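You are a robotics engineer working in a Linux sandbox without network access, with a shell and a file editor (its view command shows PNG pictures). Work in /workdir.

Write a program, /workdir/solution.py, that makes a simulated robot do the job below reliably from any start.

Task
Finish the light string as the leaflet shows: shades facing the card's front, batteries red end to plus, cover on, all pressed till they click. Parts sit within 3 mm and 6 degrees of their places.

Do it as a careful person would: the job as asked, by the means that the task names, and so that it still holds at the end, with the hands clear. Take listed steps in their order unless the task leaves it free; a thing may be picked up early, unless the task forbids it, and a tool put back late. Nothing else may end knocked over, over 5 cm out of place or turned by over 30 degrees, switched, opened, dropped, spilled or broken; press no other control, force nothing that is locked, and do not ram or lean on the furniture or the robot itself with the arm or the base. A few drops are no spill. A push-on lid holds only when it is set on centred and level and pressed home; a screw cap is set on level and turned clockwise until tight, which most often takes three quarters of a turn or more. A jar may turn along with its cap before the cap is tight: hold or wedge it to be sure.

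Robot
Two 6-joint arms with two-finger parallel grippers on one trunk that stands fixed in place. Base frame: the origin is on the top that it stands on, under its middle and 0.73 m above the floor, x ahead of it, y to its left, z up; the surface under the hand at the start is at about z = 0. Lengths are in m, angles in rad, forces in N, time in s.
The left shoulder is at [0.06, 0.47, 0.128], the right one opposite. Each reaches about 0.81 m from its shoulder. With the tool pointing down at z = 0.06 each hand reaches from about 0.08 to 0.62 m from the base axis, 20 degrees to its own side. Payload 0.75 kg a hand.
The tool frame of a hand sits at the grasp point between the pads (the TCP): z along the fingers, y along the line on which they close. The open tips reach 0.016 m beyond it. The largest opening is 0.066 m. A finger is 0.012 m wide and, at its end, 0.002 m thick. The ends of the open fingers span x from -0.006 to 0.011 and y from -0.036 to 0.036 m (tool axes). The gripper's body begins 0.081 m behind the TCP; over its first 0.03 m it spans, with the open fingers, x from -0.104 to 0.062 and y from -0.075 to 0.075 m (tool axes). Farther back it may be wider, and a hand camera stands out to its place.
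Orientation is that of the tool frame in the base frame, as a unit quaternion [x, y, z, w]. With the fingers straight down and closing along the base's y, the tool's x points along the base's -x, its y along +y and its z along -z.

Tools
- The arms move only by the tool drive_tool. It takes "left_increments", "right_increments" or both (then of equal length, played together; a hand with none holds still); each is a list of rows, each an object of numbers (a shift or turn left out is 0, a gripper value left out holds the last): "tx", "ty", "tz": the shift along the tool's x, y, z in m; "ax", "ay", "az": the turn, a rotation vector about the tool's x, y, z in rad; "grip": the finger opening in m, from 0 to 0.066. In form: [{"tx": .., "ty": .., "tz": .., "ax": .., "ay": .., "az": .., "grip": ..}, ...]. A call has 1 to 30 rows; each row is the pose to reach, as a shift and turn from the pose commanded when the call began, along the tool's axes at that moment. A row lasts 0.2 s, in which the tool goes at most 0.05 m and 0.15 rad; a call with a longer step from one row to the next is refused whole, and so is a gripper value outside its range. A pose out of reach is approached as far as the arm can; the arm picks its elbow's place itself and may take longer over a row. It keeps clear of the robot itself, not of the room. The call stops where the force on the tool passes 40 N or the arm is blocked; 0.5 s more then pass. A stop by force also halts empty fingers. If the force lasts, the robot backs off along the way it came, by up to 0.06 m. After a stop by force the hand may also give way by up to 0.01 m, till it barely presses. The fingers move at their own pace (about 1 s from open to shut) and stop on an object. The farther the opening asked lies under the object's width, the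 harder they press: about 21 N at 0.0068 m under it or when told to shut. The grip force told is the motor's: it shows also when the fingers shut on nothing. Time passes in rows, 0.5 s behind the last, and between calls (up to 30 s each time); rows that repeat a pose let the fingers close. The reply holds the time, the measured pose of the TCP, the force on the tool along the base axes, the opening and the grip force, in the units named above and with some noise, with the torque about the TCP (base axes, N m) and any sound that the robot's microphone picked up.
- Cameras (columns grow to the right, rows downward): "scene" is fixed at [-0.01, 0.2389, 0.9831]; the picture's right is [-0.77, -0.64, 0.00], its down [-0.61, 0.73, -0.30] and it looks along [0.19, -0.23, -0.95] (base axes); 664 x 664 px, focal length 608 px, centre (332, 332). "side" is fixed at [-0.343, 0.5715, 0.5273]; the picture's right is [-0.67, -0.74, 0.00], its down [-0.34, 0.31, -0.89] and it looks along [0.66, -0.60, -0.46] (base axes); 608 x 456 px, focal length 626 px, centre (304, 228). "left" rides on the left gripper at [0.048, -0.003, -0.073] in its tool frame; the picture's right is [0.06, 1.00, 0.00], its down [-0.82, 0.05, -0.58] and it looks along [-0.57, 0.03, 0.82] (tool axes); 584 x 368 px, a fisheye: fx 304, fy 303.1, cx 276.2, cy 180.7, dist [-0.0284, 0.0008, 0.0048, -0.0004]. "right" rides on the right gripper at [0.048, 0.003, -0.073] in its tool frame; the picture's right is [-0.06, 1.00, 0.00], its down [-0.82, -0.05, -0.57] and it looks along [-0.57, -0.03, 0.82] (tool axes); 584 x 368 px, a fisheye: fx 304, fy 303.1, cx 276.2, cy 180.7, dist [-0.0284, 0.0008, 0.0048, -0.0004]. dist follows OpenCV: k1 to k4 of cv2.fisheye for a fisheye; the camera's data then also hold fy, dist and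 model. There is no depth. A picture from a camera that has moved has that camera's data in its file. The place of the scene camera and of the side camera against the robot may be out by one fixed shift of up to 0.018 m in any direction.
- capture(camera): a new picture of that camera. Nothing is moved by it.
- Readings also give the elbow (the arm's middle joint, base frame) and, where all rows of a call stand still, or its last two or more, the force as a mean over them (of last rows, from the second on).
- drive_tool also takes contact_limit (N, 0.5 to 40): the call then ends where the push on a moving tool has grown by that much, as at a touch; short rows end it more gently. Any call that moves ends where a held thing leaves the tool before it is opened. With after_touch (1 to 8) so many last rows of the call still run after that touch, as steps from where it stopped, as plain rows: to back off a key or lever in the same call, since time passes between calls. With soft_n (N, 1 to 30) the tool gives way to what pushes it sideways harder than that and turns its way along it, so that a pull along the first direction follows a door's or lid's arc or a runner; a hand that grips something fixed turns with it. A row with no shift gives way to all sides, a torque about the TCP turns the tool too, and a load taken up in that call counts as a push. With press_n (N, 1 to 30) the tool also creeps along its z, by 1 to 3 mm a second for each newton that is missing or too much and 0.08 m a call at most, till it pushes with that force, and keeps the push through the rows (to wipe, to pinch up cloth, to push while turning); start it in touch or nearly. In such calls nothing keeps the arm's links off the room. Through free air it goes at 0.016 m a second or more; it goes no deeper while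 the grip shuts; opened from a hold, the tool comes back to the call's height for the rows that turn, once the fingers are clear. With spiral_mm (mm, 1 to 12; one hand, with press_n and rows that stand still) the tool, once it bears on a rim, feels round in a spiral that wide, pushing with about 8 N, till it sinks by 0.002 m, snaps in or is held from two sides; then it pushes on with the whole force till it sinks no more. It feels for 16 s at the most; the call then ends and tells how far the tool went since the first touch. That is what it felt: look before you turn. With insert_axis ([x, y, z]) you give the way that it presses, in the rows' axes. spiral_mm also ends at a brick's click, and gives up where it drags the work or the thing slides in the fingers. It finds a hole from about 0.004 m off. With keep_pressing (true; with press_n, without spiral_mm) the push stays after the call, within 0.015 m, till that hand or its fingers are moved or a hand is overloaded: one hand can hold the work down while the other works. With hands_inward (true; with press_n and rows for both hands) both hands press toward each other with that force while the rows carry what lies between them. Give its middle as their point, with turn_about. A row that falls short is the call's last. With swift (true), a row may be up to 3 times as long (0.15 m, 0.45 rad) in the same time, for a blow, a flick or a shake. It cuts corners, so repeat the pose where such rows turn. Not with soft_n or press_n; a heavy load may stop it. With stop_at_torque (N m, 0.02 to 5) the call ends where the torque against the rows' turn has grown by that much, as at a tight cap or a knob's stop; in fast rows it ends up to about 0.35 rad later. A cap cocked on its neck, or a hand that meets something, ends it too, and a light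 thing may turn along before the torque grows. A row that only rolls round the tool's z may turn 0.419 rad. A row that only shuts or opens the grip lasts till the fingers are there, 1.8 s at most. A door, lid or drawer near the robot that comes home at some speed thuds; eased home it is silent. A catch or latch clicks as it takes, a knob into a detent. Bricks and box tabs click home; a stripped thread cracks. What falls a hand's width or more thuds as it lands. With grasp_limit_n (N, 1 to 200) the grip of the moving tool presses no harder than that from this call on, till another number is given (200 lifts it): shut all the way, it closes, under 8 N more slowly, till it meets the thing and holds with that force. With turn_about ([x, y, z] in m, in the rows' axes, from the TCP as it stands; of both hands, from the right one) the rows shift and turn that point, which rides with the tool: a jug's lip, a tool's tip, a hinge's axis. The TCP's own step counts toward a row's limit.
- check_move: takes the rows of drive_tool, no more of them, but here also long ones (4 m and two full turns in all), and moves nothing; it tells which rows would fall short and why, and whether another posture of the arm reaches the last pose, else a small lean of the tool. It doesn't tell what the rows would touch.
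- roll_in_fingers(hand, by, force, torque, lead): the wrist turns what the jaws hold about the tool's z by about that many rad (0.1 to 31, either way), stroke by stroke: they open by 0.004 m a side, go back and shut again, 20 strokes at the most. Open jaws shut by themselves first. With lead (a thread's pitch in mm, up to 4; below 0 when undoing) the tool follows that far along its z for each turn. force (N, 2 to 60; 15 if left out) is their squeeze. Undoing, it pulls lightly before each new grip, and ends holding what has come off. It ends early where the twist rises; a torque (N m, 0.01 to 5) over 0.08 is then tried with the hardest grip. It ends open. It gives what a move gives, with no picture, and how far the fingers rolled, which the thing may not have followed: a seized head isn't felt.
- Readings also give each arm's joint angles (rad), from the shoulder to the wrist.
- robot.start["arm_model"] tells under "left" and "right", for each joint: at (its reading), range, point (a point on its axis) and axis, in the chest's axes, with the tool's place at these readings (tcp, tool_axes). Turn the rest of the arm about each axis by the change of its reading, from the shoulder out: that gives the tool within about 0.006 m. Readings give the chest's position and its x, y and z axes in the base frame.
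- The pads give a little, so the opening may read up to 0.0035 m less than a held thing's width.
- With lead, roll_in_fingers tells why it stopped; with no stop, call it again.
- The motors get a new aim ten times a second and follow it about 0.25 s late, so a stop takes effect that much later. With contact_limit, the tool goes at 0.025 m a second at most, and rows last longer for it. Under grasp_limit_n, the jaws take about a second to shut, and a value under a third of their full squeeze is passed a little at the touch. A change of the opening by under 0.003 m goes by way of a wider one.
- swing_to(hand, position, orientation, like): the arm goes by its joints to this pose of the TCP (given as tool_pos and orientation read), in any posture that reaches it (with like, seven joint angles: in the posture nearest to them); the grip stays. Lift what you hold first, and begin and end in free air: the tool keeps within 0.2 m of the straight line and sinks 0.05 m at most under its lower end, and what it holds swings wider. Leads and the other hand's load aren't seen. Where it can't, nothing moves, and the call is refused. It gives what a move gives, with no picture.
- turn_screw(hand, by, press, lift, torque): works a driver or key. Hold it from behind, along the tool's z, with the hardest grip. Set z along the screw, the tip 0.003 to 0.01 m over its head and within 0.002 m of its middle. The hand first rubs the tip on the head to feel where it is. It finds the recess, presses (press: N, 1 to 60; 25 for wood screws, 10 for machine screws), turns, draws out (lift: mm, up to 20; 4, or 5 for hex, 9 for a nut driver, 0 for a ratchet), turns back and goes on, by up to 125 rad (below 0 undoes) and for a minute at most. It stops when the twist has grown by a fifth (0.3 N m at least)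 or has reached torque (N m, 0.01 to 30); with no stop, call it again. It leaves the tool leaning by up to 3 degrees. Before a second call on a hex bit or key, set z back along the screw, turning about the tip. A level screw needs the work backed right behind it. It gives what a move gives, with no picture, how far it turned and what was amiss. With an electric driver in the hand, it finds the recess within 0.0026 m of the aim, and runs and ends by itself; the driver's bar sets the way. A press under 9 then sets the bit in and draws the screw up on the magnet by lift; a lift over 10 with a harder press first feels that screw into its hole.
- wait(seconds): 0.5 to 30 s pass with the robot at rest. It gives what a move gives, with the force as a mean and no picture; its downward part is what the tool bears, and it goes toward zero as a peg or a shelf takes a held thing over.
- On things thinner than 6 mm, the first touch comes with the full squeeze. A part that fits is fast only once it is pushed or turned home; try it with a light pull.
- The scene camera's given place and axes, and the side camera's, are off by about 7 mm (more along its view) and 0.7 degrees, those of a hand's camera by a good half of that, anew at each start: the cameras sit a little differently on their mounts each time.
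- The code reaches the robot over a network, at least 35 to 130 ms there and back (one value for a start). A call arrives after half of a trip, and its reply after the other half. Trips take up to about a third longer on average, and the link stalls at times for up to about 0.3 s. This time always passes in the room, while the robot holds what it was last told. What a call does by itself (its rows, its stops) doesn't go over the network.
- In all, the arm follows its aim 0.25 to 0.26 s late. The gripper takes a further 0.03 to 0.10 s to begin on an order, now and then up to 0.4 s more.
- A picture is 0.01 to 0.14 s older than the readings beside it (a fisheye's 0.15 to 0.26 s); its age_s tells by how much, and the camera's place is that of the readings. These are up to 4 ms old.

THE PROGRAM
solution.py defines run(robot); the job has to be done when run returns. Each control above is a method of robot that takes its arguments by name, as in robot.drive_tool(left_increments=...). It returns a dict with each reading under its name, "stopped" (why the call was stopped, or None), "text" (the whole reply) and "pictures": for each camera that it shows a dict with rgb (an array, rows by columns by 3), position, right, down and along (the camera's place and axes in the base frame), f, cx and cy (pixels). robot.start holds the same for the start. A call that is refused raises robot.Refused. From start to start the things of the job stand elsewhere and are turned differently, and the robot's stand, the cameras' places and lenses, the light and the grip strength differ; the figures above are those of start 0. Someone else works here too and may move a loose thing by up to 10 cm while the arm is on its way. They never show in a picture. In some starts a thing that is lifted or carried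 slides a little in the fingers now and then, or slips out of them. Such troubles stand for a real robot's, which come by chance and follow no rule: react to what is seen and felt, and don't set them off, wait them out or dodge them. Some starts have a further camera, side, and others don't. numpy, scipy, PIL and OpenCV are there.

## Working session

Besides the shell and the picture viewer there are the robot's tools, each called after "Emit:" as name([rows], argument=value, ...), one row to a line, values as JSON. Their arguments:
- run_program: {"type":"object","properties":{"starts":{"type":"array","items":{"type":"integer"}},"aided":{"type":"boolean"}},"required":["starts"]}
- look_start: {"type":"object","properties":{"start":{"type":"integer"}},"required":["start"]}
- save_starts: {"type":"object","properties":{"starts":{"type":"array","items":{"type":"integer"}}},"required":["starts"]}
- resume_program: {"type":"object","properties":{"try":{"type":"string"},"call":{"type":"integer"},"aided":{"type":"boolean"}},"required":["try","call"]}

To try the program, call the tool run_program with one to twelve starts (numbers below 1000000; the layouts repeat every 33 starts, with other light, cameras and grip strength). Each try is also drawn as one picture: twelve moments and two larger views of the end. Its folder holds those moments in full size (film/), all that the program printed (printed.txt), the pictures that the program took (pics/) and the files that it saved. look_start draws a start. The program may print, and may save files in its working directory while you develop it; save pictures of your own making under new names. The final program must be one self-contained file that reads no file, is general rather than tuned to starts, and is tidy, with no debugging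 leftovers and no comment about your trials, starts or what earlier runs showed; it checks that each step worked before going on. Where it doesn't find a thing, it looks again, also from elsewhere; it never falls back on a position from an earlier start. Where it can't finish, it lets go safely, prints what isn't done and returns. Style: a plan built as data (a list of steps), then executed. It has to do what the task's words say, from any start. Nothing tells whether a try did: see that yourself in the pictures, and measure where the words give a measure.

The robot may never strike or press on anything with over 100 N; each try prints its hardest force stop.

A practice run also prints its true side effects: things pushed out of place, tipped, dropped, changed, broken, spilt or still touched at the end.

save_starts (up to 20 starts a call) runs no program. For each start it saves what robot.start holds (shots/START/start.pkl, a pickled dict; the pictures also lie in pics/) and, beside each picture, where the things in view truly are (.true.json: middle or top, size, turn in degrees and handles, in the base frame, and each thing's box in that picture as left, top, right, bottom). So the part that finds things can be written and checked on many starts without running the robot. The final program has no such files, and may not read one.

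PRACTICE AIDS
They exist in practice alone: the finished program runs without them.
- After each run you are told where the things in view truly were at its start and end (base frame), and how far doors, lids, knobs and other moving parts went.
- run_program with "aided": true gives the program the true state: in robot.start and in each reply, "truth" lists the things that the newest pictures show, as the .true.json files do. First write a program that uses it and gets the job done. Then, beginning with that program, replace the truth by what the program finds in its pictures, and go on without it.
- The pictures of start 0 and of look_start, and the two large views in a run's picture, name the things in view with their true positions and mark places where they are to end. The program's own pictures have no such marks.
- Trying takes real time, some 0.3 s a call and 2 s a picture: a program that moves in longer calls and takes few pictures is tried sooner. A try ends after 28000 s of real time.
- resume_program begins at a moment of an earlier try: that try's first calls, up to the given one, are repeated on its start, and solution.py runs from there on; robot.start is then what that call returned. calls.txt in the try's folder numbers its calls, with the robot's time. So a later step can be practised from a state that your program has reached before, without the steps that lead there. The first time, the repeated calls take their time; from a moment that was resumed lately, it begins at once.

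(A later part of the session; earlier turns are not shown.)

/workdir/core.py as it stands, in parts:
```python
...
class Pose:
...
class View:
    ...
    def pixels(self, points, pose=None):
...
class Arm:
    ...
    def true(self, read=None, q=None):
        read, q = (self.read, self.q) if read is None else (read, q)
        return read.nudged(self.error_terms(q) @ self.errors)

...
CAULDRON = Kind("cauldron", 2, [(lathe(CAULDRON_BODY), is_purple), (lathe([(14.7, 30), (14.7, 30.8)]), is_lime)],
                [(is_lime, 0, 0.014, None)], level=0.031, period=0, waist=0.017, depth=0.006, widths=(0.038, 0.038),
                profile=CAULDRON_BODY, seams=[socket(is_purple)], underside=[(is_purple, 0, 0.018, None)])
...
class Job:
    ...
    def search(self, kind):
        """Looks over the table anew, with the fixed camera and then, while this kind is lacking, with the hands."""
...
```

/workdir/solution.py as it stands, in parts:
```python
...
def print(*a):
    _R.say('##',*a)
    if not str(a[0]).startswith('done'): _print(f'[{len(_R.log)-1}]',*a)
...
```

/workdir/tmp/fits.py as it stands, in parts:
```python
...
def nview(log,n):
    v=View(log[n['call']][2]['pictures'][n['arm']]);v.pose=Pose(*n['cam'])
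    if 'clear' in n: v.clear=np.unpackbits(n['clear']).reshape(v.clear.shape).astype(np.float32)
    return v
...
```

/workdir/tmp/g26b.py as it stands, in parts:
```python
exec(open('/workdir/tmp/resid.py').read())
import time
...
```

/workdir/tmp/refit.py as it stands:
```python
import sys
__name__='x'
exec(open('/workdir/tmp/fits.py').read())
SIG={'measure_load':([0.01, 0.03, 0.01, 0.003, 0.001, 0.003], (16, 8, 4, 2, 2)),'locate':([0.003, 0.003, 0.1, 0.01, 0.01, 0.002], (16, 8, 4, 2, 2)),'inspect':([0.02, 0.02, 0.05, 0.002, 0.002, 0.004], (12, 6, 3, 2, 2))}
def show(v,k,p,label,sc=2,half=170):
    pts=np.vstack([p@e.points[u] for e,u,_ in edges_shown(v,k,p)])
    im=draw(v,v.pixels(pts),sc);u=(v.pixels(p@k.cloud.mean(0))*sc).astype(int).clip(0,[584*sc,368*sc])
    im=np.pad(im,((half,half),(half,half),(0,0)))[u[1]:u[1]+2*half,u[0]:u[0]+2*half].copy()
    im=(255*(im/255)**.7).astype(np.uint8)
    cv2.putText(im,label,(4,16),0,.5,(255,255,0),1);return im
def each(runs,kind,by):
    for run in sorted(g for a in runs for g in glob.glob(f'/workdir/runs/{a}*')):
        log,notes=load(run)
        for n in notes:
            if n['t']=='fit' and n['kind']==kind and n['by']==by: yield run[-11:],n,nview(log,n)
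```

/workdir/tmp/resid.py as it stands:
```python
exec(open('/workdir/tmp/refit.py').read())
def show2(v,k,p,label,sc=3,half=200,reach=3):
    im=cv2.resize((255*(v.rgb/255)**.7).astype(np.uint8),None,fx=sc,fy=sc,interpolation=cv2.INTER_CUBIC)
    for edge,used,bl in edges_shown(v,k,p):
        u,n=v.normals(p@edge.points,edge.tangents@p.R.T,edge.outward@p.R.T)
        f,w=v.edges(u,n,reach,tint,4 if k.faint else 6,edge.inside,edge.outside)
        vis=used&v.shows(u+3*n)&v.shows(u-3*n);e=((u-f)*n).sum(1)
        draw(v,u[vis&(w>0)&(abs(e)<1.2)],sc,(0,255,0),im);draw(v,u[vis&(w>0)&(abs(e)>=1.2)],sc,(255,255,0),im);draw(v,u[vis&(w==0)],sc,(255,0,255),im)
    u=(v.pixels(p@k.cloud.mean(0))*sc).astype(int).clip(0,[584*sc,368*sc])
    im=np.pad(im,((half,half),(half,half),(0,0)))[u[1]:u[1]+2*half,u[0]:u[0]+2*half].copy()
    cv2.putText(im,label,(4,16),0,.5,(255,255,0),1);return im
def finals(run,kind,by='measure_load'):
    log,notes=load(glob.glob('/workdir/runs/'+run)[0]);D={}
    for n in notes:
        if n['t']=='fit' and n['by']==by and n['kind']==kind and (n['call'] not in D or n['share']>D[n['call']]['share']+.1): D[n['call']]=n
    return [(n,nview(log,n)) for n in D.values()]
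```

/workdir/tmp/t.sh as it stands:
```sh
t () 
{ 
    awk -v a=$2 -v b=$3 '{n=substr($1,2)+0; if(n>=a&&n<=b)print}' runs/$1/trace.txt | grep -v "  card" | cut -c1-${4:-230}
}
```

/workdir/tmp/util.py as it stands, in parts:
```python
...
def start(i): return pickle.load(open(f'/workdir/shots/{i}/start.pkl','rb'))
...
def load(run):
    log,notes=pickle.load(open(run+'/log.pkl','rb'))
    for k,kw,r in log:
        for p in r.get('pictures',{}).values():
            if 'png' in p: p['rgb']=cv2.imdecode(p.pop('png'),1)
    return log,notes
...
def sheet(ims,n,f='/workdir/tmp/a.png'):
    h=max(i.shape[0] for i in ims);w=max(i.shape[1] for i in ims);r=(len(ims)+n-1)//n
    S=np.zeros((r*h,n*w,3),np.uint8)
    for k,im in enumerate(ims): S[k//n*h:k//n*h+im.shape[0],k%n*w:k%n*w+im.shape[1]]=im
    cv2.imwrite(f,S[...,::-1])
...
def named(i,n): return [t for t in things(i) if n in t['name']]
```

```bash
cd /workdir; cp solution.py keep/sol_020_dev.py; cp core.py keep/core_020.py; python3 - <<'E'
import json
d=json.load(open('/workdir/shots/0/pics/000_scene.true.json'))
print({k:v for k,v in d.items() if k!='things'})
for t in d['things']: print(t)
E
ls runs/020_start56 runs/020_start56/film; grep -n "cauldron" runs/020_start56/trace.txt | cut -c1-150 | head -30
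```

```text
{'time_s': 0.0}
{'name': 'pumpkin shade', 'centre': [0.231, 0.269, 0.02], 'size': [0.04, 0.04, 0.039], 'yaw': 175.0, 'tilt': 0, 'foot_top_z': [0.0, 0.039], 'box': [183, 427, 209, 453]}
{'name': 'ghost shade', 'centre': [0.17, -0.234, 0.022], 'size': [0.036, 0.036, 0.044], 'yaw': -85.0, 'tilt': 0, 'foot_top_z': [0.0, 0.044], 'box': [406, 230, 427, 255]}
{'name': 'cauldron shade', 'centre': [0.157, 0.301, 0.017], 'size': [0.038, 0.038, 0.033], 'yaw': -120.0, 'tilt': 0, 'foot_top_z': [0.0, 0.033], 'box': [203, 474, 230, 500]}
{'name': 'pumpkin shade', 'centre': [0.412, -0.254, 0.02], 'size': [0.04, 0.04, 0.039], 'yaw': -137.0, 'tilt': 0, 'foot_top_z': [0.0, 0.039], 'box': [309, 147, 331, 170]}
{'name': 'ghost shade', 'centre': [0.374, 0.323, 0.022], 'size': [0.036, 0.036, 0.044], 'yaw': 52.0, 'tilt': 0, 'foot_top_z': [0.0, 0.044], 'box': [95, 398, 123, 422]}
{'name': 'cauldron shade', 'centre': [0.312, 0.223, 0.017], 'size': [0.038, 0.038, 0.033], 'yaw': -76.0, 'tilt': 0, 'foot_top_z': [0.0, 0.033], 'box': [166, 374, 192, 399]}
{'name': 'battery', 'centre': [0.287, -0.287, 0.011], 'size': [0.05, 0.014, 0.014], 'yaw': -90.0, 'tilt': 11, 'foot_top_z': [0.003, 0.019], 'box': [372, 174, 394, 198]}
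{'name': 'battery', 'centre': [0.327, -0.287, 0.011], 'size': [0.05, 0.014, 0.014], 'yaw': -90.0, 'tilt': 11, 'foot_top_z': [0.003, 0.019], 'box': [355, 162, 378, 186]}
{'name': 'battery cover', 'centre': [0.151, -0.359, 0.011], 'size': [0.063, 0.059, 0.021], 'yaw': -103.0, 'tilt': 0, 'foot_top_z': [0.0, 0.021], 'box': [443, 182, 490, 225]}
{'name': 'light string card', 'centre': [0.275, -0.01, 0.024], 'size': [0.38, 0.12, 0.029], 'yaw': -90.0, 'tilt': 0, 'foot_top_z': [0.009, 0.038], 'box': [188, 203, 385, 405]}
{'name': 'leaflet', 'centre': [0.528, 0.077, 0.133], 'size': [0.42, 0.193, 0.265], 'yaw': -86.0, 'tilt': 0, 'foot_top_z': [0.0, 0.265], 'box': [0, 48, 265, 374]}
{'name': 'ball of twine', 'centre': [0.274, 0.428, 0.036], 'size': [0.074, 0.074, 0.072], 'yaw': -111.0, 'tilt': 0, 'foot_top_z': [0.0, 0.072], 'box': [74, 476, 127, 527]}
runs/020_start56:
calls.txt
film
film.png
log.pkl
pics
printed.txt
solution.py
trace.txt

runs/020_start56/film:
00_0s.png
01_32s.png
02_56s.png
03_87s.png
04_131s.png
05_187s.png
06_230s.png
07_319s.png
08_437s.png
09_568s.png
10_635s.png
11_721s.png
132:[256] STUDY left cauldron [183.8 295.    0. ] yaw 0.0
134:[261]    locate True cauldron share 0.88 moved [-0.   1.3  0.1 -0.9] at [185.1 295.   -0.9] yaw -0.0
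135:[262] PICK cauldron [185.1 295.   -0.9] yaw -0.0 left [185.1 295.   -0.9] yaw -0.0 [0. 0. 0.]
137:[265]    locate True cauldron share 0.96 moved [ 0.  -0.5  0.1  0.5] at [184.6 295.1  -0.3] yaw 0.0
141:[279]    load cauldron n 1 share 0.90 moved [-6.4 -3.2 -0.3  0.9  0.2 -1.8] at [ 4.1  0.2 21.2]
143:[285]    load cauldron n 1 share 0.83 moved [ 1.1 -1.9  0.  -0.1 -0.  -0. ] at [ 4.1  0.1 21.2]
150:[316]    fit inspect cauldron share 0.96 moved [-3.4  7.   8.4 -1.  -0.2  0.9] at [236.6 116.8  16.9]
152:[316] ## done: fit a cauldron on bulb 3
153:[316] STUDY left cauldron [313.8 291.    0. ] yaw 0.0
155:[319]    locate True cauldron share 0.80 moved [ 0.  -0.6 -1.3 -1.1] at [313.2 289.7  -1.1] yaw 0.0
156:[320] PICK cauldron [313.2 289.7  -1.1] yaw 0.0 left [313.2 289.7  -1.1] yaw -45.0 [0. 0. 0.]
158:[323]    locate True cauldron share 0.93 moved [-0.  -0.9  0.1  0.8] at [312.3 289.9  -0.3] yaw -45.0
162:[339]    load cauldron n 1 share 0.98 moved [-1.5  6.6  0.2  1.7  0.   1.4] at [ 4.9  0.  24.4]
164:[345]    load cauldron n 1 share 0.95 moved [-1.   0.7 -0.   0.   0.  -0. ] at [ 4.9  0.1 24.4]
171:[371]    fit inspect cauldron share 0.88 moved [-5.9 11.3 -3.1 -0.8 -0.3  0.4] at [281.2 -21.3  16.4]
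173:[371] ## done: fit a cauldron on bulb 6
```

View /workdir/runs/020_start56/film.png

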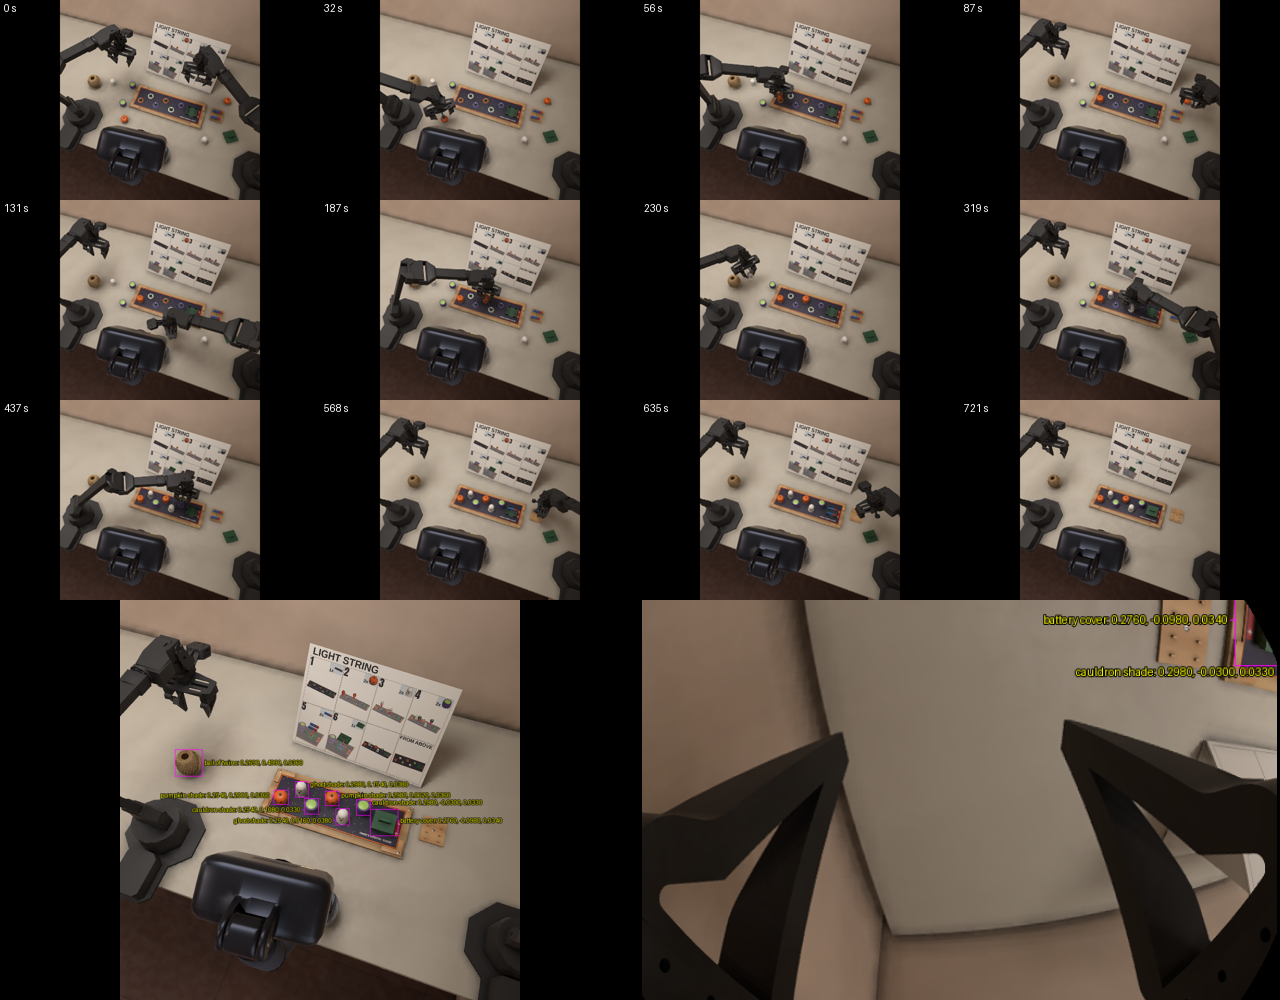

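```bash
cd /workdir; cat > tmp/cau.py <<'E'
exec(open('/workdir/tmp/resid.py').read())
ims=[]
for run in ('020_start56','020_start55','020_start64'):
    log,notes=load('/workdir/runs/'+run);D={}
    for n in notes:
        if n['t']=='fit' and n['kind']=='cauldron' and n['by'] in('locate','inspect'): D[n['call']]=n
    for c,n in D.items():
        v=nview(log,n);p=Pose(*n['pose'])
        u=v.pixels(p@CAULDRON.cloud);lo,hi=u.min(0),u.max(0);m=(lo+hi)/2;h=(hi-lo).max()*.6
        s=200/(2*h);M=np.array([[s,0,100-s*m[0]],[0,s,100-s*m[1]]])
        im=cv2.warpAffine((255*(v.rgb/255)**.6).astype(np.uint8),M,(200,200),flags=cv2.INTER_CUBIC)
        im=np.ascontiguousarray(im[::-1,::-1]);cv2.putText(im,f"{run[-2:]} {c} {n['by'][:3]}",(3,12),0,.4,(255,255,0),1);ims.append(im)
sheet(ims,6)
E
rm -f tmp/a.png; python3 tmp/cau.py
```

```text
(no output)
```

View /workdir/tmp/a.png

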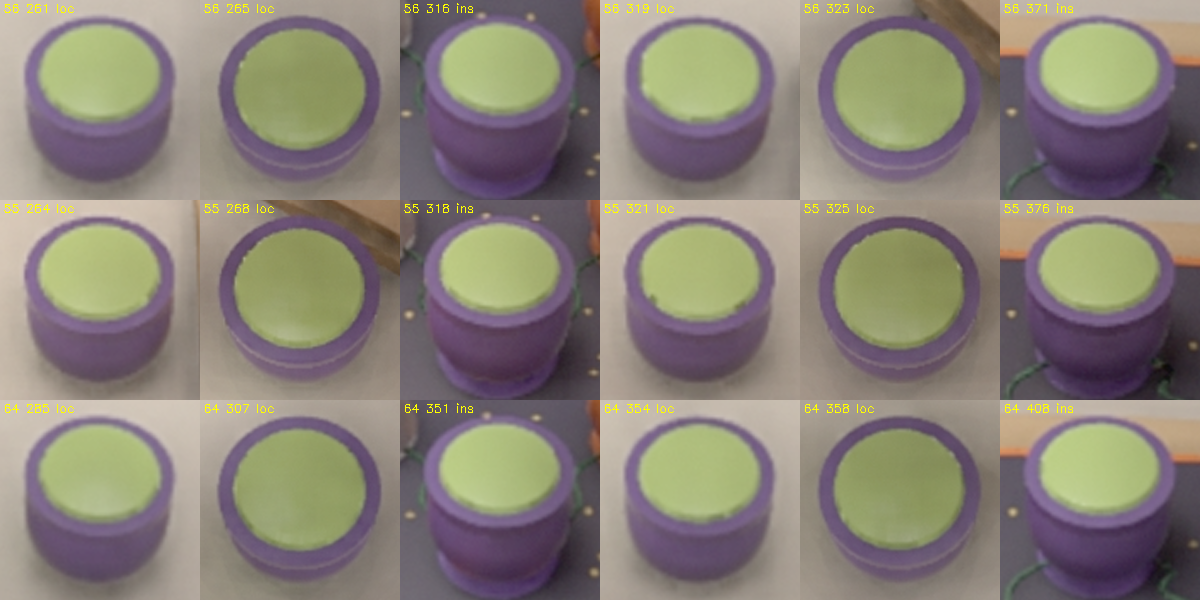

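```bash
cd /workdir; cat > tmp/sum.py <<'E'
import sys,glob,re,collections
for run in sorted(g for a in sys.argv[1:] for g in glob.glob(f'/workdir/runs/{a}*')):
    L=open(run+'/trace.txt').read().split('\n')
    heard=collections.Counter(re.findall(r"heard: ([^']*)",'\n'.join(L)))
    other=[l[:170] for l in L if ('##' in l and 'done:' not in l) or ("['" in l and 'heard' not in l and 'stock' not in l)]
    steps=[];cur=[]
    for l in L:
        if 'SET_ON' in l: cur=['']
        if '  lower' in l and cur: cur.append(('T' if 'True' in l else 'f')+re.search(r'left (-?[\d.]+)',l)[1].split('.')[0])
        if 'SET_DOWN' in l: cur=[]
        if 'ADJUST' in l and cur: cur.append('ADJ')
        if 'PRESS' in l and cur: cur.append('P')
        if '## done' in l and cur: steps.append(','.join(cur[1:]));cur=[]
    print(run.split('/')[-1],dict(heard),'stage',sum('SET_DOWN' in l for l in L),'search',sum('SEARCH' in l for l in L),'|',' '.join(steps))
    for o in other[:14]: print('     ',o)
E
python3 tmp/sum.py 020
```

```text
020_start53 {'snap': 9} stage 1 search 0 | T-0 T0 T0 T0 T-0 f12,f12,f12,T0 f3,P,T0 f3,P,T-0 T0
020_start54 {'snap': 9} stage 1 search 0 | T0 T0 T1 T0 T-0 T-0 f2,P,T-1 f2,P,T-1 T-0
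020_start55 {'snap': 9} stage 2 search 0 | T-0 T-0 T1 T1 T-1 T-0 f3,P,T0 f4,P,T0 f6,T0
020_start56 {'snap': 9} stage 2 search 0 | T0 T0 T1 T0 T-0 T0 f3,P,T-1 f4,P,T-0 T-0
020_start57 {'snap': 9} stage 2 search 0 | T0 T0 T1 T0 T-0 T0 f3,P,T1 f3,P,T0 T0
020_start58 {'snap': 9} stage 2 search 0 | T0 T-0 T1 T0 T-1 T0 f3,P,T-1 f3,P,T-1 f6,f6,f6,T-0
020_start59 {'snap': 9} stage 2 search 1 | T0 T0 T1 T-0 T-0 T0 f4,P,T0 f4,P,T-0 T0
      [1]     ['head pan, tilt: [-0.112, 1.201]']
      [2]     ['head pan, tilt: [-0.112, 1.201]']
      [5]     ['head pan, tilt: [-0.112, 1.201]']
      [8]     ['head pan, tilt: [-0.112, 1.201]']
      [11]     ['head pan, tilt: [-0.112, 1.201]']
      [13]     ['head pan, tilt: [-0.112, 1.201]']
      [16]     ['head pan, tilt: [-0.112, 1.201]']
      [19]     ['head pan, tilt: [-0.112, 1.201]']
      [23]     ['head pan, tilt: [-0.112, 1.201]']
      [25]     ['head pan, tilt: [-0.112, 1.201]']
      [26]     ['head pan, tilt: [-0.112, 1.201]']
      [27]     ['head pan, tilt: [-0.112, 1.201]']
      [28]     ['head pan, tilt: [-0.112, 1.201]']
      [29]     ['head pan, tilt: [-0.112, 1.201]']
020_start60 {'snap': 9} stage 2 search 0 | T0 T-0 T0 T1 T-0 T0 f3,P,T0 f3,P,T-1 T-0
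020_start61 {'snap': 9} stage 2 search 0 | T0 T0 T1 T1 T0 T0 f3,P,T-0 f1,P,T-0 f6,f6,f7,T0
020_start62 {'snap': 9} stage 2 search 0 | T0 T1 T1 T1 T-0 T0 f1,P,T-0 f2,P,T-0 f6,T0
020_start63 {'snap': 9} stage 2 search 0 | T0 T0 T0 T0 T-0 T0 f3,P,T0 f4,P,T0 T-0
020_start64 {'snap': 9} stage 1 search 0 | T0 T0 T1 T1 T0 T0 f3,P,T0 f4,P,T0 T-0
```

```bash
cd /workdir; . tmp/t.sh; t 020_start59 0 700 | grep -v "head pan" | grep -n -i -E "search|stock|give_up|locate False|leaflet|fingers" | cut -c1-330; python3 - <<'E'
exec(open('/workdir/tmp/util.py').read())
log,notes=load('/workdir/runs/020_start59')
s=log[0][2];print([k for k in s]);print(s['text'][:1500]);print({k:{a:b for a,b in v.items() if a!='rgb'} for k,v in s['pictures'].items()})
for i in range(40):
    st=start(i)
    print(i,list(st['pictures']),'HEAD' if 'head' in st['text'] else '',np.round(st['pictures']['scene']['position'],2),end=' ; ')
E
grep -l "head pan" runs/*/trace.txt
```

```text
1:[3] leaflet [481.7 131.8   0. ] yaw -14.0 0.97
2:[3] stock [('cov', 0.98, [184.0, -420.0]), ('cau', 0.97, [160.0, 300.0]), ('pum', 0.93, [170.0, 140.0]), ('cau', 0.9, [176.0, 216.0]), ('pum', 0.86, [374.0, -262.0]), ('gho', 0.84, [392.0, 248.0]), ('gho', 0.78, [102.0, -206.0]), 
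3:[3] fingers right True [-1.9  2.2  1.5 -0.5 -1.5 -6.5]
4:[9] fingers left True [ 5.7 -2.1 -5.3 -0.7  0.9  2.2]
149:[482] SEARCH battery
150:[485] stock [('cov', 0.98, [184.0, -420.0])]
151:[488] stock [('cov', 0.98, [184.0, -420.0])]
152:[491] stock [('cov', 0.98, [184.0, -420.0]), ('bat', 0.78, [276.0, -304.0])]
['stopped', 'text', 'clock', 'left_tool_pos', 'left_orientation', 'left_force', 'left_moment', 'left_gripper_width', 'left_grasp_force', 'left_joint angles', 'left_elbow', 'right_tool_pos', 'right_orientation', 'right_force', 'right_moment', 'right_gripper_width', 'right_grasp_force', 'right_joint angles', 'right_elbow', 'chest position', 'chest axes', 'head pan, tilt', 'pictures', 'arm_model']
clock: 0.0
left_tool_pos: [0.3228, 0.1436, 0.2143]
left_orientation: [0.003, 1.0, 0.007, -0.007]
left_force: [-0.5, 0.2, 1.1]
left_moment: [-0.03, 0.01, 0.02]
left_gripper_width: 0.066
left_grasp_force: 0.1
left_joint angles: [0.892, 0.22, 0.0, 1.33, 0.002, 1.613, 0.887]
left_elbow: [0.1391, 0.3734, 0.4068]
right_tool_pos: [0.3327, -0.1146, 0.2373]
right_orientation: [-0.004, 1.0, -0.008, -0.007]
right_force: [-0.1, 0.1, 0.4]
right_moment: [0.02, -0.03, -0.02]
right_gripper_width: 0.0656
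right_grasp_force: 0.0
right_joint angles: [0.916, 0.337, 0.0, 1.08, 0.002, 1.744, 0.908]
right_elbow: [0.1577, -0.3456, 0.389]
chest position: [-0.0001, 0.0, 0.128]
chest axes: [[1.0, 0.0, 0.0], [0.0, 1.0, 0.0], [0.0, 0.0, 1.0]]
head pan, tilt: [-0.112, 1.201]
{'scene': {'position': array([-0.1 , -0.01,  0.62]), 'right': array([-0.11, -0.99,  0.  ]), 'down': array([-0.93,  0.1 , -0.36]), 'along': array([ 0.36, -0.04, -0.93]), 'f': 261.5, 'cx': 332.0, 'cy': 332.0, 'age_s': 0.029}, 'right': {'position': array([ 0.29, -0.11,  0.31]), 'right': array([ 0.05,  1.  , -0.02]), 'down': array([ 0.82, -0.03,  0.57]), 'along': array([ 0.56, -0.04, -0.82]), 'f': 304.0, 'cx': 276.2, 'cy': 180.7, 'fy': 303.1, 'dist': array([-0.03,  0.  ,  0.  , -0.  ]), 'model': 'fisheye', 'age_s': 0.204}, 'left': {'position': array([0.28, 0.14, 0.29]), 'right': array([-0.05,  1.  ,  0.02]), 'down': array([0.82, 0.03, 0.56]), 'along': array([ 0.56,  0.05, -0.82]), 'f': 304.0, 'cx': 276.2, 'cy': 180.7, 'fy': 303.1, 'dist': array([-0.03,  0.  ,  0.  , -0.  ]), 'model': 'fisheye', 'age_s': 0.188}, 'side': {'position': array([0.41, 1.61, 0.44]), 'right': array([-0.99,  0.15,  0.  ]), 'down': array([ 0.03,  0.17, -0.98]), 'along': array([-0.15, -0.97, -0.18]), 'f': 626.4, 'cx': 304.0, 'cy': 228.0, 'age_s': 0.107}}
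0 ['scene', 'right', 'left', 'side']  [-0.01  0.24  0.98] ; 1 ['scene', 'right', 'left', 'side']  [0.44 0.02 1.02] ; 2 ['scene', 'right', 'left', 'side']  [-0.13 -0.17  0.99] ; 3 ['scene', 'right', 'left', 'side']  [-0.3  -0.18  1.33] ; 4 ['scene', 'right', 'left', 'side']  [-0.04  0.24  0.99] ; 5 ['scene', 'right', 'left', 'side']  [ 0.02 -0.11  1.04] ; 6 ['scene', 'right', 'left', 'side']  [-0.21  0.04  1.05] ; 7 ['scene', 'right', 'left', 'side']  [-0.09 -0.22  1.05] ; 8 ['scene', 'right', 'left', 'side']  [-0.05  0.06  1.05] ; 9 ['scene', 'right', 'left', 'side']  [-0.08  0.24  1.  ] ; 10 ['scene', 'right', 'left', 'side']  [-0.12 -0.02  1.  ] ; 11 ['scene', 'right', 'left', 'side']  [-0.03 -0.    1.01] ; 12 ['scene', 'right', 'left', 'side']  [-0.11 -0.07  1.13] ; 13 ['scene', 'right', 'left', 'side']  [0.44 0.01 1.35] ; 14 ['scene', 'right', 'left', 'side']  [-0.11 -0.27  1.03] ; 15 ['scene', 'right', 'left', 'side']  [-0.15  0.12  1.08] ; 16 ['scene', 'right', 'left', 'side']  [ 0.08 -0.04  1.06] ; 17 ['scene', 'right', 'left', 'side']  [-0.02 -0.1   1.03] ; 18 ['scene', 'right', 'left', 'side']  [-0.05 -0.29  1.08] ; 19 ['scene', 'right', 'left', 'side']  [-0.08  0.15  1.08] ; 20 ['scene', 'right', 'left', 'side']  [0.05 0.17 1.45] ; 21 ['scene', 'right', 'left', 'side']  [0.01 0.08 1.11] ; 22 ['scene', 'right', 'left', 'side']  [0.04 0.29 1.02] ; 23 ['scene', 'right', 'left', 'side']  [-0.07  0.01  1.03] ; 24 ['scene', 'right', 'left', 'side']  [0.04 0.08 1.03] ; 25 ['scene', 'right', 'left', 'side']  [-0.1   0.13  1.04] ; 26 ['scene', 'right', 'left', 'side']  [0.13 0.02 1.11] ; 27 ['scene', 'right', 'left', 'side']  [-0.13 -0.14  1.01] ; 28 ['scene', 'right', 'left', 'side']  [-0.15  0.03  0.99] ; 29 ['scene', 'right', 'left', 'side']  [-0.1  -0.12  1.01] ; 30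 ['scene', 'right', 'left', 'side']  [0.27 0.01 1.05] ; 31 ['scene', 'right', 'left', 'side']  [-0.05  0.04  1.14] ; 32 ['scene', 'right', 'left', 'side']  [-0.04  0.1   1.02] ; 33 ['scene', 'right', 'left', 'side']  [-0.05  0.13  1.  ] ; 34 ['scene', 'right', 'left', 'side']  [0.02 0.01 1.05] ; 35 ['scene', 'right', 'left', 'side']  [-0.2   0.08  1.34] ; 36 ['scene', 'right', 'left', 'side']  [-0.25 -0.04  1.35] ; 37 ['scene', 'right', 'left', 'side']  [0.06 0.12 1.03] ; 38 ['scene', 'right', 'left', 'side']  [-0.11 -0.07  1.01] ; 39 ['scene', 'right', 'left', 'side']  [ 0.2  -0.    1.11] ; runs/020_start59/trace.txt
```

Emit:
save_starts(starts=[40,41,42,43,44,45,46,47,48,49,50,51,52,59,65,66,67,68,69,70])

```text
shots/40: start.pkl, pics/000_scene.true.json, pics/000_right.true.json, pics/000_left.true.json, pics/000_side.true.json
shots/41: start.pkl, pics/000_scene.true.json, pics/000_right.true.json, pics/000_left.true.json, pics/000_side.true.json
shots/42: start.pkl, pics/000_scene.true.json, pics/000_right.true.json, pics/000_left.true.json, pics/000_side.true.json
shots/43: start.pkl, pics/000_scene.true.json, pics/000_right.true.json, pics/000_left.true.json, pics/000_side.true.json
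shots/44: start.pkl, pics/000_scene.true.json, pics/000_right.true.json, pics/000_left.true.json, pics/000_side.true.json
shots/45: start.pkl, pics/000_scene.true.json, pics/000_right.true.json, pics/000_left.true.json, pics/000_side.true.json
shots/46: start.pkl, pics/000_scene.true.json, pics/000_right.true.json, pics/000_left.true.json, pics/000_side.true.json
shots/47: start.pkl, pics/000_scene.true.json, pics/000_right.true.json, pics/000_left.true.json, pics/000_side.true.json
shots/48: start.pkl, pics/000_scene.true.json, pics/000_right.true.json, pics/000_left.true.json, pics/000_side.true.json
shots/49: start.pkl, pics/000_scene.true.json, pics/000_right.true.json, pics/000_left.true.json, pics/000_side.true.json
shots/50: start.pkl, pics/000_scene.true.json, pics/000_right.true.json, pics/000_left.true.json, pics/000_side.true.json
shots/51: start.pkl, pics/000_scene.true.json, pics/000_right.true.json, pics/000_left.true.json, pics/000_side.true.json
shots/52: start.pkl, pics/000_scene.true.json, pics/000_right.true.json, pics/000_left.true.json, pics/000_side.true.json
shots/59: start.pkl, pics/000_scene.true.json, pics/000_right.true.json, pics/000_left.true.json, pics/000_side.true.json
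shots/65: start.pkl, pics/000_scene.true.json, pics/000_right.true.json, pics/000_left.true.json, pics/000_side.true.json
shots/66: start.pkl, pics/000_scene.true.json, pics/000_right.true.json, pics/000_left.true.json, pics/000_side.true.json
shots/67: start.pkl, pics/000_scene.true.json, pics/000_right.true.json, pics/000_left.true.json, pics/000_side.true.json
shots/68: start.pkl, pics/000_scene.true.json, pics/000_right.true.json, pics/000_left.true.json, pics/000_side.true.json
shots/69: start.pkl, pics/000_scene.true.json, pics/000_right.true.json, pics/000_left.true.json, pics/000_side.true.json
shots/70: start.pkl, pics/000_scene.true.json, pics/000_right.true.json, pics/000_left.true.json, pics/000_side.true.json
```

Emit:
save_starts(starts=[101,202,303,404,505,606,707,808,909,1010,11111,22222,33334,44444,55555,123456,234567,345678,456789,987654])

```text
shots/101: start.pkl, pics/000_scene.true.json, pics/000_right.true.json, pics/000_left.true.json, pics/000_side.true.json
shots/202: start.pkl, pics/000_scene.true.json, pics/000_right.true.json, pics/000_left.true.json, pics/000_side.true.json
shots/303: start.pkl, pics/000_scene.true.json, pics/000_right.true.json, pics/000_left.true.json, pics/000_side.true.json
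shots/404: start.pkl, pics/000_scene.true.json, pics/000_right.true.json, pics/000_left.true.json, pics/000_side.true.json
shots/505: start.pkl, pics/000_scene.true.json, pics/000_right.true.json, pics/000_left.true.json, pics/000_side.true.json
shots/606: start.pkl, pics/000_scene.true.json, pics/000_right.true.json, pics/000_left.true.json, pics/000_side.true.json
shots/707: start.pkl, pics/000_scene.true.json, pics/000_right.true.json, pics/000_left.true.json, pics/000_side.true.json
shots/808: start.pkl, pics/000_scene.true.json, pics/000_right.true.json, pics/000_left.true.json, pics/000_side.true.json
shots/909: start.pkl, pics/000_scene.true.json, pics/000_right.true.json, pics/000_left.true.json, pics/000_side.true.json
shots/1010: start.pkl, pics/000_scene.true.json, pics/000_right.true.json, pics/000_left.true.json, pics/000_side.true.json
shots/11111: start.pkl, pics/000_scene.true.json, pics/000_right.true.json, pics/000_left.true.json, pics/000_side.true.json
shots/22222: start.pkl, pics/000_scene.true.json, pics/000_right.true.json, pics/000_left.true.json, pics/000_side.true.json
shots/33334: start.pkl, pics/000_scene.true.json, pics/000_right.true.json, pics/000_left.true.json, pics/000_side.true.json
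shots/44444: start.pkl, pics/000_scene.true.json, pics/000_right.true.json, pics/000_left.true.json, pics/000_side.true.json
shots/55555: start.pkl, pics/000_scene.true.json, pics/000_right.true.json, pics/000_left.true.json, pics/000_side.true.json
shots/123456: start.pkl, pics/000_scene.true.json, pics/000_right.true.json, pics/000_left.true.json, pics/000_side.true.json
shots/234567: start.pkl, pics/000_scene.true.json, pics/000_right.true.json, pics/000_left.true.json, pics/000_side.true.json
shots/345678: start.pkl, pics/000_scene.true.json, pics/000_right.true.json, pics/000_left.true.json, pics/000_side.true.json
shots/456789: start.pkl, pics/000_scene.true.json, pics/000_right.true.json, pics/000_left.true.json, pics/000_side.true.json
shots/987654: start.pkl, pics/000_scene.true.json, pics/000_right.true.json, pics/000_left.true.json, pics/000_side.true.json
```

```bash
cd /workdir; python3 - <<'E'
exec(open('/workdir/tmp/util.py').read())
import os
ids=sorted(int(x) for x in os.listdir('/workdir/shots') if x.isdigit())
ims=[]
for i in ids:
    if i<40: continue
    st=start(i);P=st['pictures'];s=P['scene'];c=named(i,'card')[0]['centre']
    print(i,i%33,len(P),'HEAD' if 'head' in st['text'] else '',np.round(s['position'],2),round(s['f']),s['rgb'].shape[:2],s.get('model',''),'| hand',P['left']['f'],P['left']['rgb'].shape[:2],'| side',np.round(P['side']['position'],1) if 'side' in P else None,'card',c[:2],'sh',np.round(np.array(st['arm_model']['left']['point'][1])+st['chest position'],3))
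    im=cv2.resize(s['rgb'],(200,200),interpolation=cv2.INTER_AREA);cv2.putText(im,str(i),(3,14),0,.5,(255,255,0),1);ims.append(im)
sheet(ims,8)
E
```

```text
40 7 4  [-0.01 -0.04  1.1 ] 621 (664, 664)  | hand 304.0 (368, 584) | side [0.4 0.9 0.3] card [0.275, -0.06] sh [0.06 0.47 0.13]
41 8 4  [-0.09  0.05  1.04] 670 (664, 664)  | hand 304.0 (368, 584) | side [0.2 0.8 0.4] card [0.275, -0.01] sh [0.06 0.47 0.13]
42 9 4  [-0.07  0.14  1.03] 630 (664, 664)  | hand 304.0 (368, 584) | side [0.6 0.8 0.3] card [0.225, 0.04] sh [0.06 0.47 0.13]
43 10 4  [-0.1   0.05  1.  ] 683 (664, 664)  | hand 304.0 (368, 584) | side [0.5 1.  0.5] card [0.275, -0.01] sh [0.06 0.47 0.13]
44 11 4  [-0.07  0.03  1.  ] 562 (664, 664)  | hand 304.0 (368, 584) | side [-0.8  0.6  0.4] card [0.275, -0.01] sh [0.06 0.47 0.13]
45 12 4  [-0.12 -0.3   1.08] 803 (664, 664)  | hand 304.0 (368, 584) | side [0.5 0.9 0.4] card [0.225, 0.04] sh [0.06 0.47 0.13]
46 13 4  [-0.09 -0.08  1.  ] 657 (664, 664)  | hand 304.0 (368, 584) | side [-0.3  0.6  0.4] card [0.275, -0.06] sh [0.06 0.47 0.13]
47 14 4  [-0.06 -0.16  1.06] 526 (664, 664)  | hand 304.0 (368, 584) | side [0.2 1.1 0.6] card [0.275, -0.01] sh [0.06 0.47 0.13]
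48 15 4  [-0.14  0.26  1.06] 590 (664, 664)  | hand 304.0 (368, 584) | side [0.4 0.9 0.3] card [0.225, 0.04] sh [0.06 0.47 0.13]
49 16 4  [-0.24  0.16  1.33] 912 (664, 664)  | hand 304.0 (368, 584) | side [0.6 1.1 0.7] card [0.275, 0.04] sh [0.06 0.47 0.13]
50 17 4  [-0.07 -0.02  1.01] 624 (664, 664)  | hand 304.0 (368, 584) | side [-0.4  0.9  0.5] card [0.275, -0.06] sh [0.06 0.47 0.13]
51 18 4  [-0.04 -0.31  1.09] 564 (664, 664)  | hand 304.0 (368, 584) | side [0.4 0.9 0.4] card [0.225, 0.04] sh [0.06 0.47 0.13]
52 19 4  [-0.11  0.24  1.06] 604 (664, 664)  | hand 304.0 (368, 584) | side [0.3 0.9 0.4] card [0.225, 0.04] sh [0.06 0.47 0.13]
59 26 4 HEAD [-0.1  -0.01  0.62] 262 (664, 664)  | hand 304.0 (368, 584) | side [0.4 1.6 0.4] card [0.275, -0.01] sh [0.06 0.47 0.13]
65 32 4  [0.03 0.13 1.04] 627 (664, 664)  | hand 304.0 (368, 584) | side [0.2 0.9 0.3] card [0.275, -0.01] sh [0.06 0.47 0.13]
66 0 4  [-0.14 -0.11  0.98] 713 (664, 664)  | hand 304.0 (368, 584) | side [-0.2  0.7  0.5] card [0.275, -0.01] sh [0.06 0.47 0.13]
67 1 4  [-0.13  0.05  1.01] 621 (664, 664)  | hand 304.0 (368, 584) | side [0.2 1.2 0.5] card [0.275, 0.04] sh [0.06 0.47 0.13]
68 2 4  [-0.05 -0.1   1.03] 629 (664, 664)  | hand 304.0 (368, 584) | side [0.3 0.8 0.5] card [0.275, -0.01] sh [0.06 0.47 0.13]
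69 3 4  [-0.14 -0.08  1.02] 603 (664, 664)  | hand 304.0 (368, 584) | side [-0.4  0.6  0.4] card [0.275, -0.01] sh [0.06 0.47 0.13]
70 4 4  [-0.1  -0.07  1.  ] 597 (664, 664)  | hand 304.0 (368, 584) | side [0.6 0.8 0.4] card [0.275, 0.04] sh [0.06 0.47 0.13]
101 2 4  [-0.12 -0.11  1.  ] 614 (664, 664)  | hand 304.0 (368, 584) | side [-0.4  0.5  0.5] card [0.275, -0.01] sh [0.06 0.47 0.13]
202 4 4  [-0.13  0.18  0.97] 619 (664, 664)  | hand 304.0 (368, 584) | side [0.2 1.2 0.5] card [0.275, 0.04] sh [0.06 0.47 0.13]
303 6 4  [-0.22  0.19  1.4 ] 903 (664, 664)  | hand 304.0 (368, 584) | side [0.3 0.9 0.5] card [0.225, -0.01] sh [0.06 0.47 0.13]
404 8 4  [-0.04  0.11  1.04] 680 (664, 664)  | hand 304.0 (368, 584) | side [0.5 0.8 0.3] card [0.275, -0.01] sh [0.06 0.47 0.13]
505 10 4 HEAD [-0.08 -0.01  0.63] 340 (664, 664)  | hand 304.0 (368, 584) | side [-0.1  0.7  0.5] card [0.275, -0.01] sh [0.06 0.47 0.13]
606 12 4  [-0.04 -0.09  1.14] 519 (664, 664)  | hand 304.0 (368, 584) | side [-0.5  0.6  0.6] card [0.225, 0.04] sh [0.06 0.47 0.13]
707 14 4  [-0.13  0.01  1.06] 552 (664, 664)  | hand 304.0 (368, 584) | side [0.2 0.8 0.4] card [0.275, -0.01] sh [0.06 0.47 0.13]
808 16 4  [-0.06 -0.03  1.04] 621 (664, 664)  | hand 304.0 (368, 584) | side [0.5 0.8 0.4] card [0.275, 0.04] sh [0.06 0.47 0.13]Traceback (most recent call last):
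  File "<stdin>", line 7, in <module>
IndexError: list index out of range
```

View /workdir/tmp/a.png

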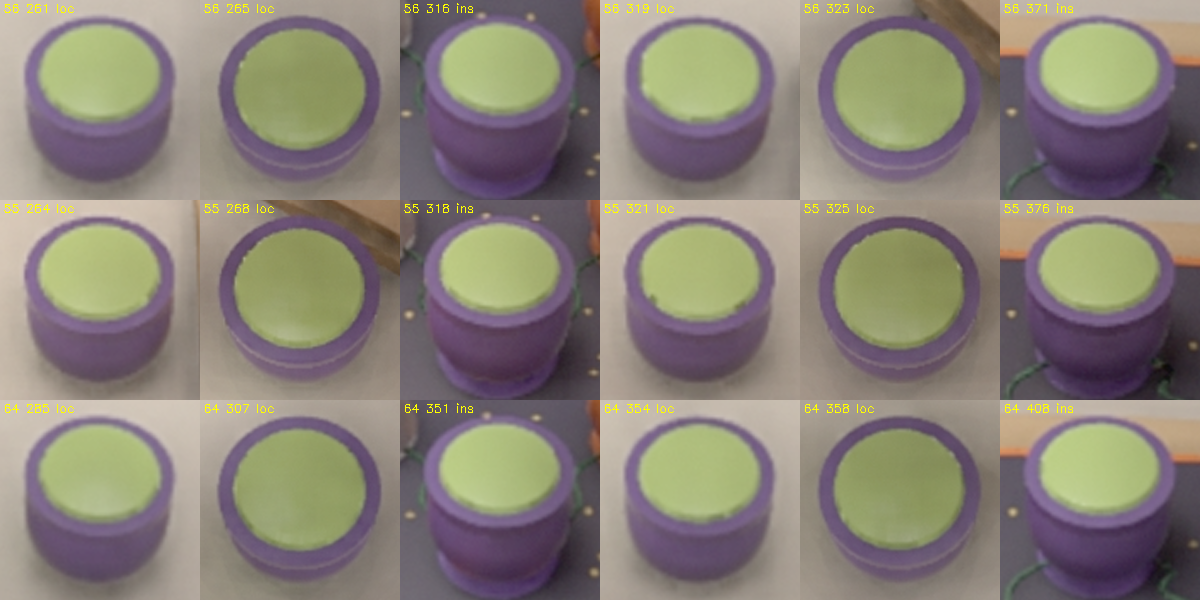

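```bash
cd /workdir; rm -f tmp/a.png; python3 - <<'E'
exec(open('/workdir/tmp/util.py').read())
import os
ids=sorted(int(x) for x in os.listdir('/workdir/shots') if x.isdigit())
ims=[]
for i in ids:
    if i<40: continue
    st=start(i);P=st['pictures'];s=P['scene'];c=named(i,'card')
    if i>808: print(i,i%33,len(P),'HEAD' if 'head' in st['text'] else '',np.round(s['position'],2),round(s['f']),s['rgb'].shape[:2],s.get('model',''),'| side',np.round(P['side']['position'],1) if 'side' in P else None,'card',c and c[0]['centre'][:2])
    im=cv2.resize(s['rgb'],(200,200),interpolation=cv2.INTER_AREA);cv2.putText(im,str(i),(3,14),0,.5,(255,255,0),1);ims.append(im)
sheet(ims,8)
E
```

```text
909 18 4  [-0.11 -0.02  1.11] 479 (664, 664)  | side [-0.9  0.6  0.7] card []
1010 20 4  [-0.14  0.21  1.05] 728 (664, 664)  | side [0.4 0.9 0.4] card [0.225, 0.04]
11111 23 4  [-0.13 -0.01  1.01] 643 (664, 664)  | side [0.2 0.9 0.4] card [0.275, 0.04]
22222 13 4  [-0.14 -0.03  1.35] 912 (664, 664)  | side [-0.6  0.7  0.6] card [0.275, -0.06]
33334 4 4  [0.11 0.06 1.06] 604 (664, 664)  | side [-1.   1.6  1. ] card [0.275, 0.04]
44444 26 4  [0.01 0.16 1.07] 549 (664, 664)  | side [0.3 0.8 0.5] card [0.275, -0.01]
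55555 16 4  [-0.05  0.1   1.03] 656 (664, 664)  | side [0.4 0.8 0.3] card [0.275, 0.04]
123456 3 4  [-0.06 -0.07  1.04] 598 (664, 664)  | side [0.5 0.7 0.3] card [0.275, -0.01]
234567 3 4  [-0.15  0.01  1.01] 661 (664, 664)  | side [0.5 1.  0.7] card [0.275, -0.01]
345678 3 4  [-0.23  0.12  1.34] 912 (664, 664)  | side [-0.4  0.9  0.7] card [0.275, -0.01]
456789 3 4  [-0.1   0.17  0.99] 655 (664, 664)  | side [0.1 0.8 0.4] card [0.275, -0.01]
987654 30 4  [-0.07  0.07  1.01] 655 (664, 664)  | side [0.5 1.1 0.5] card [0.275, -0.01]
```

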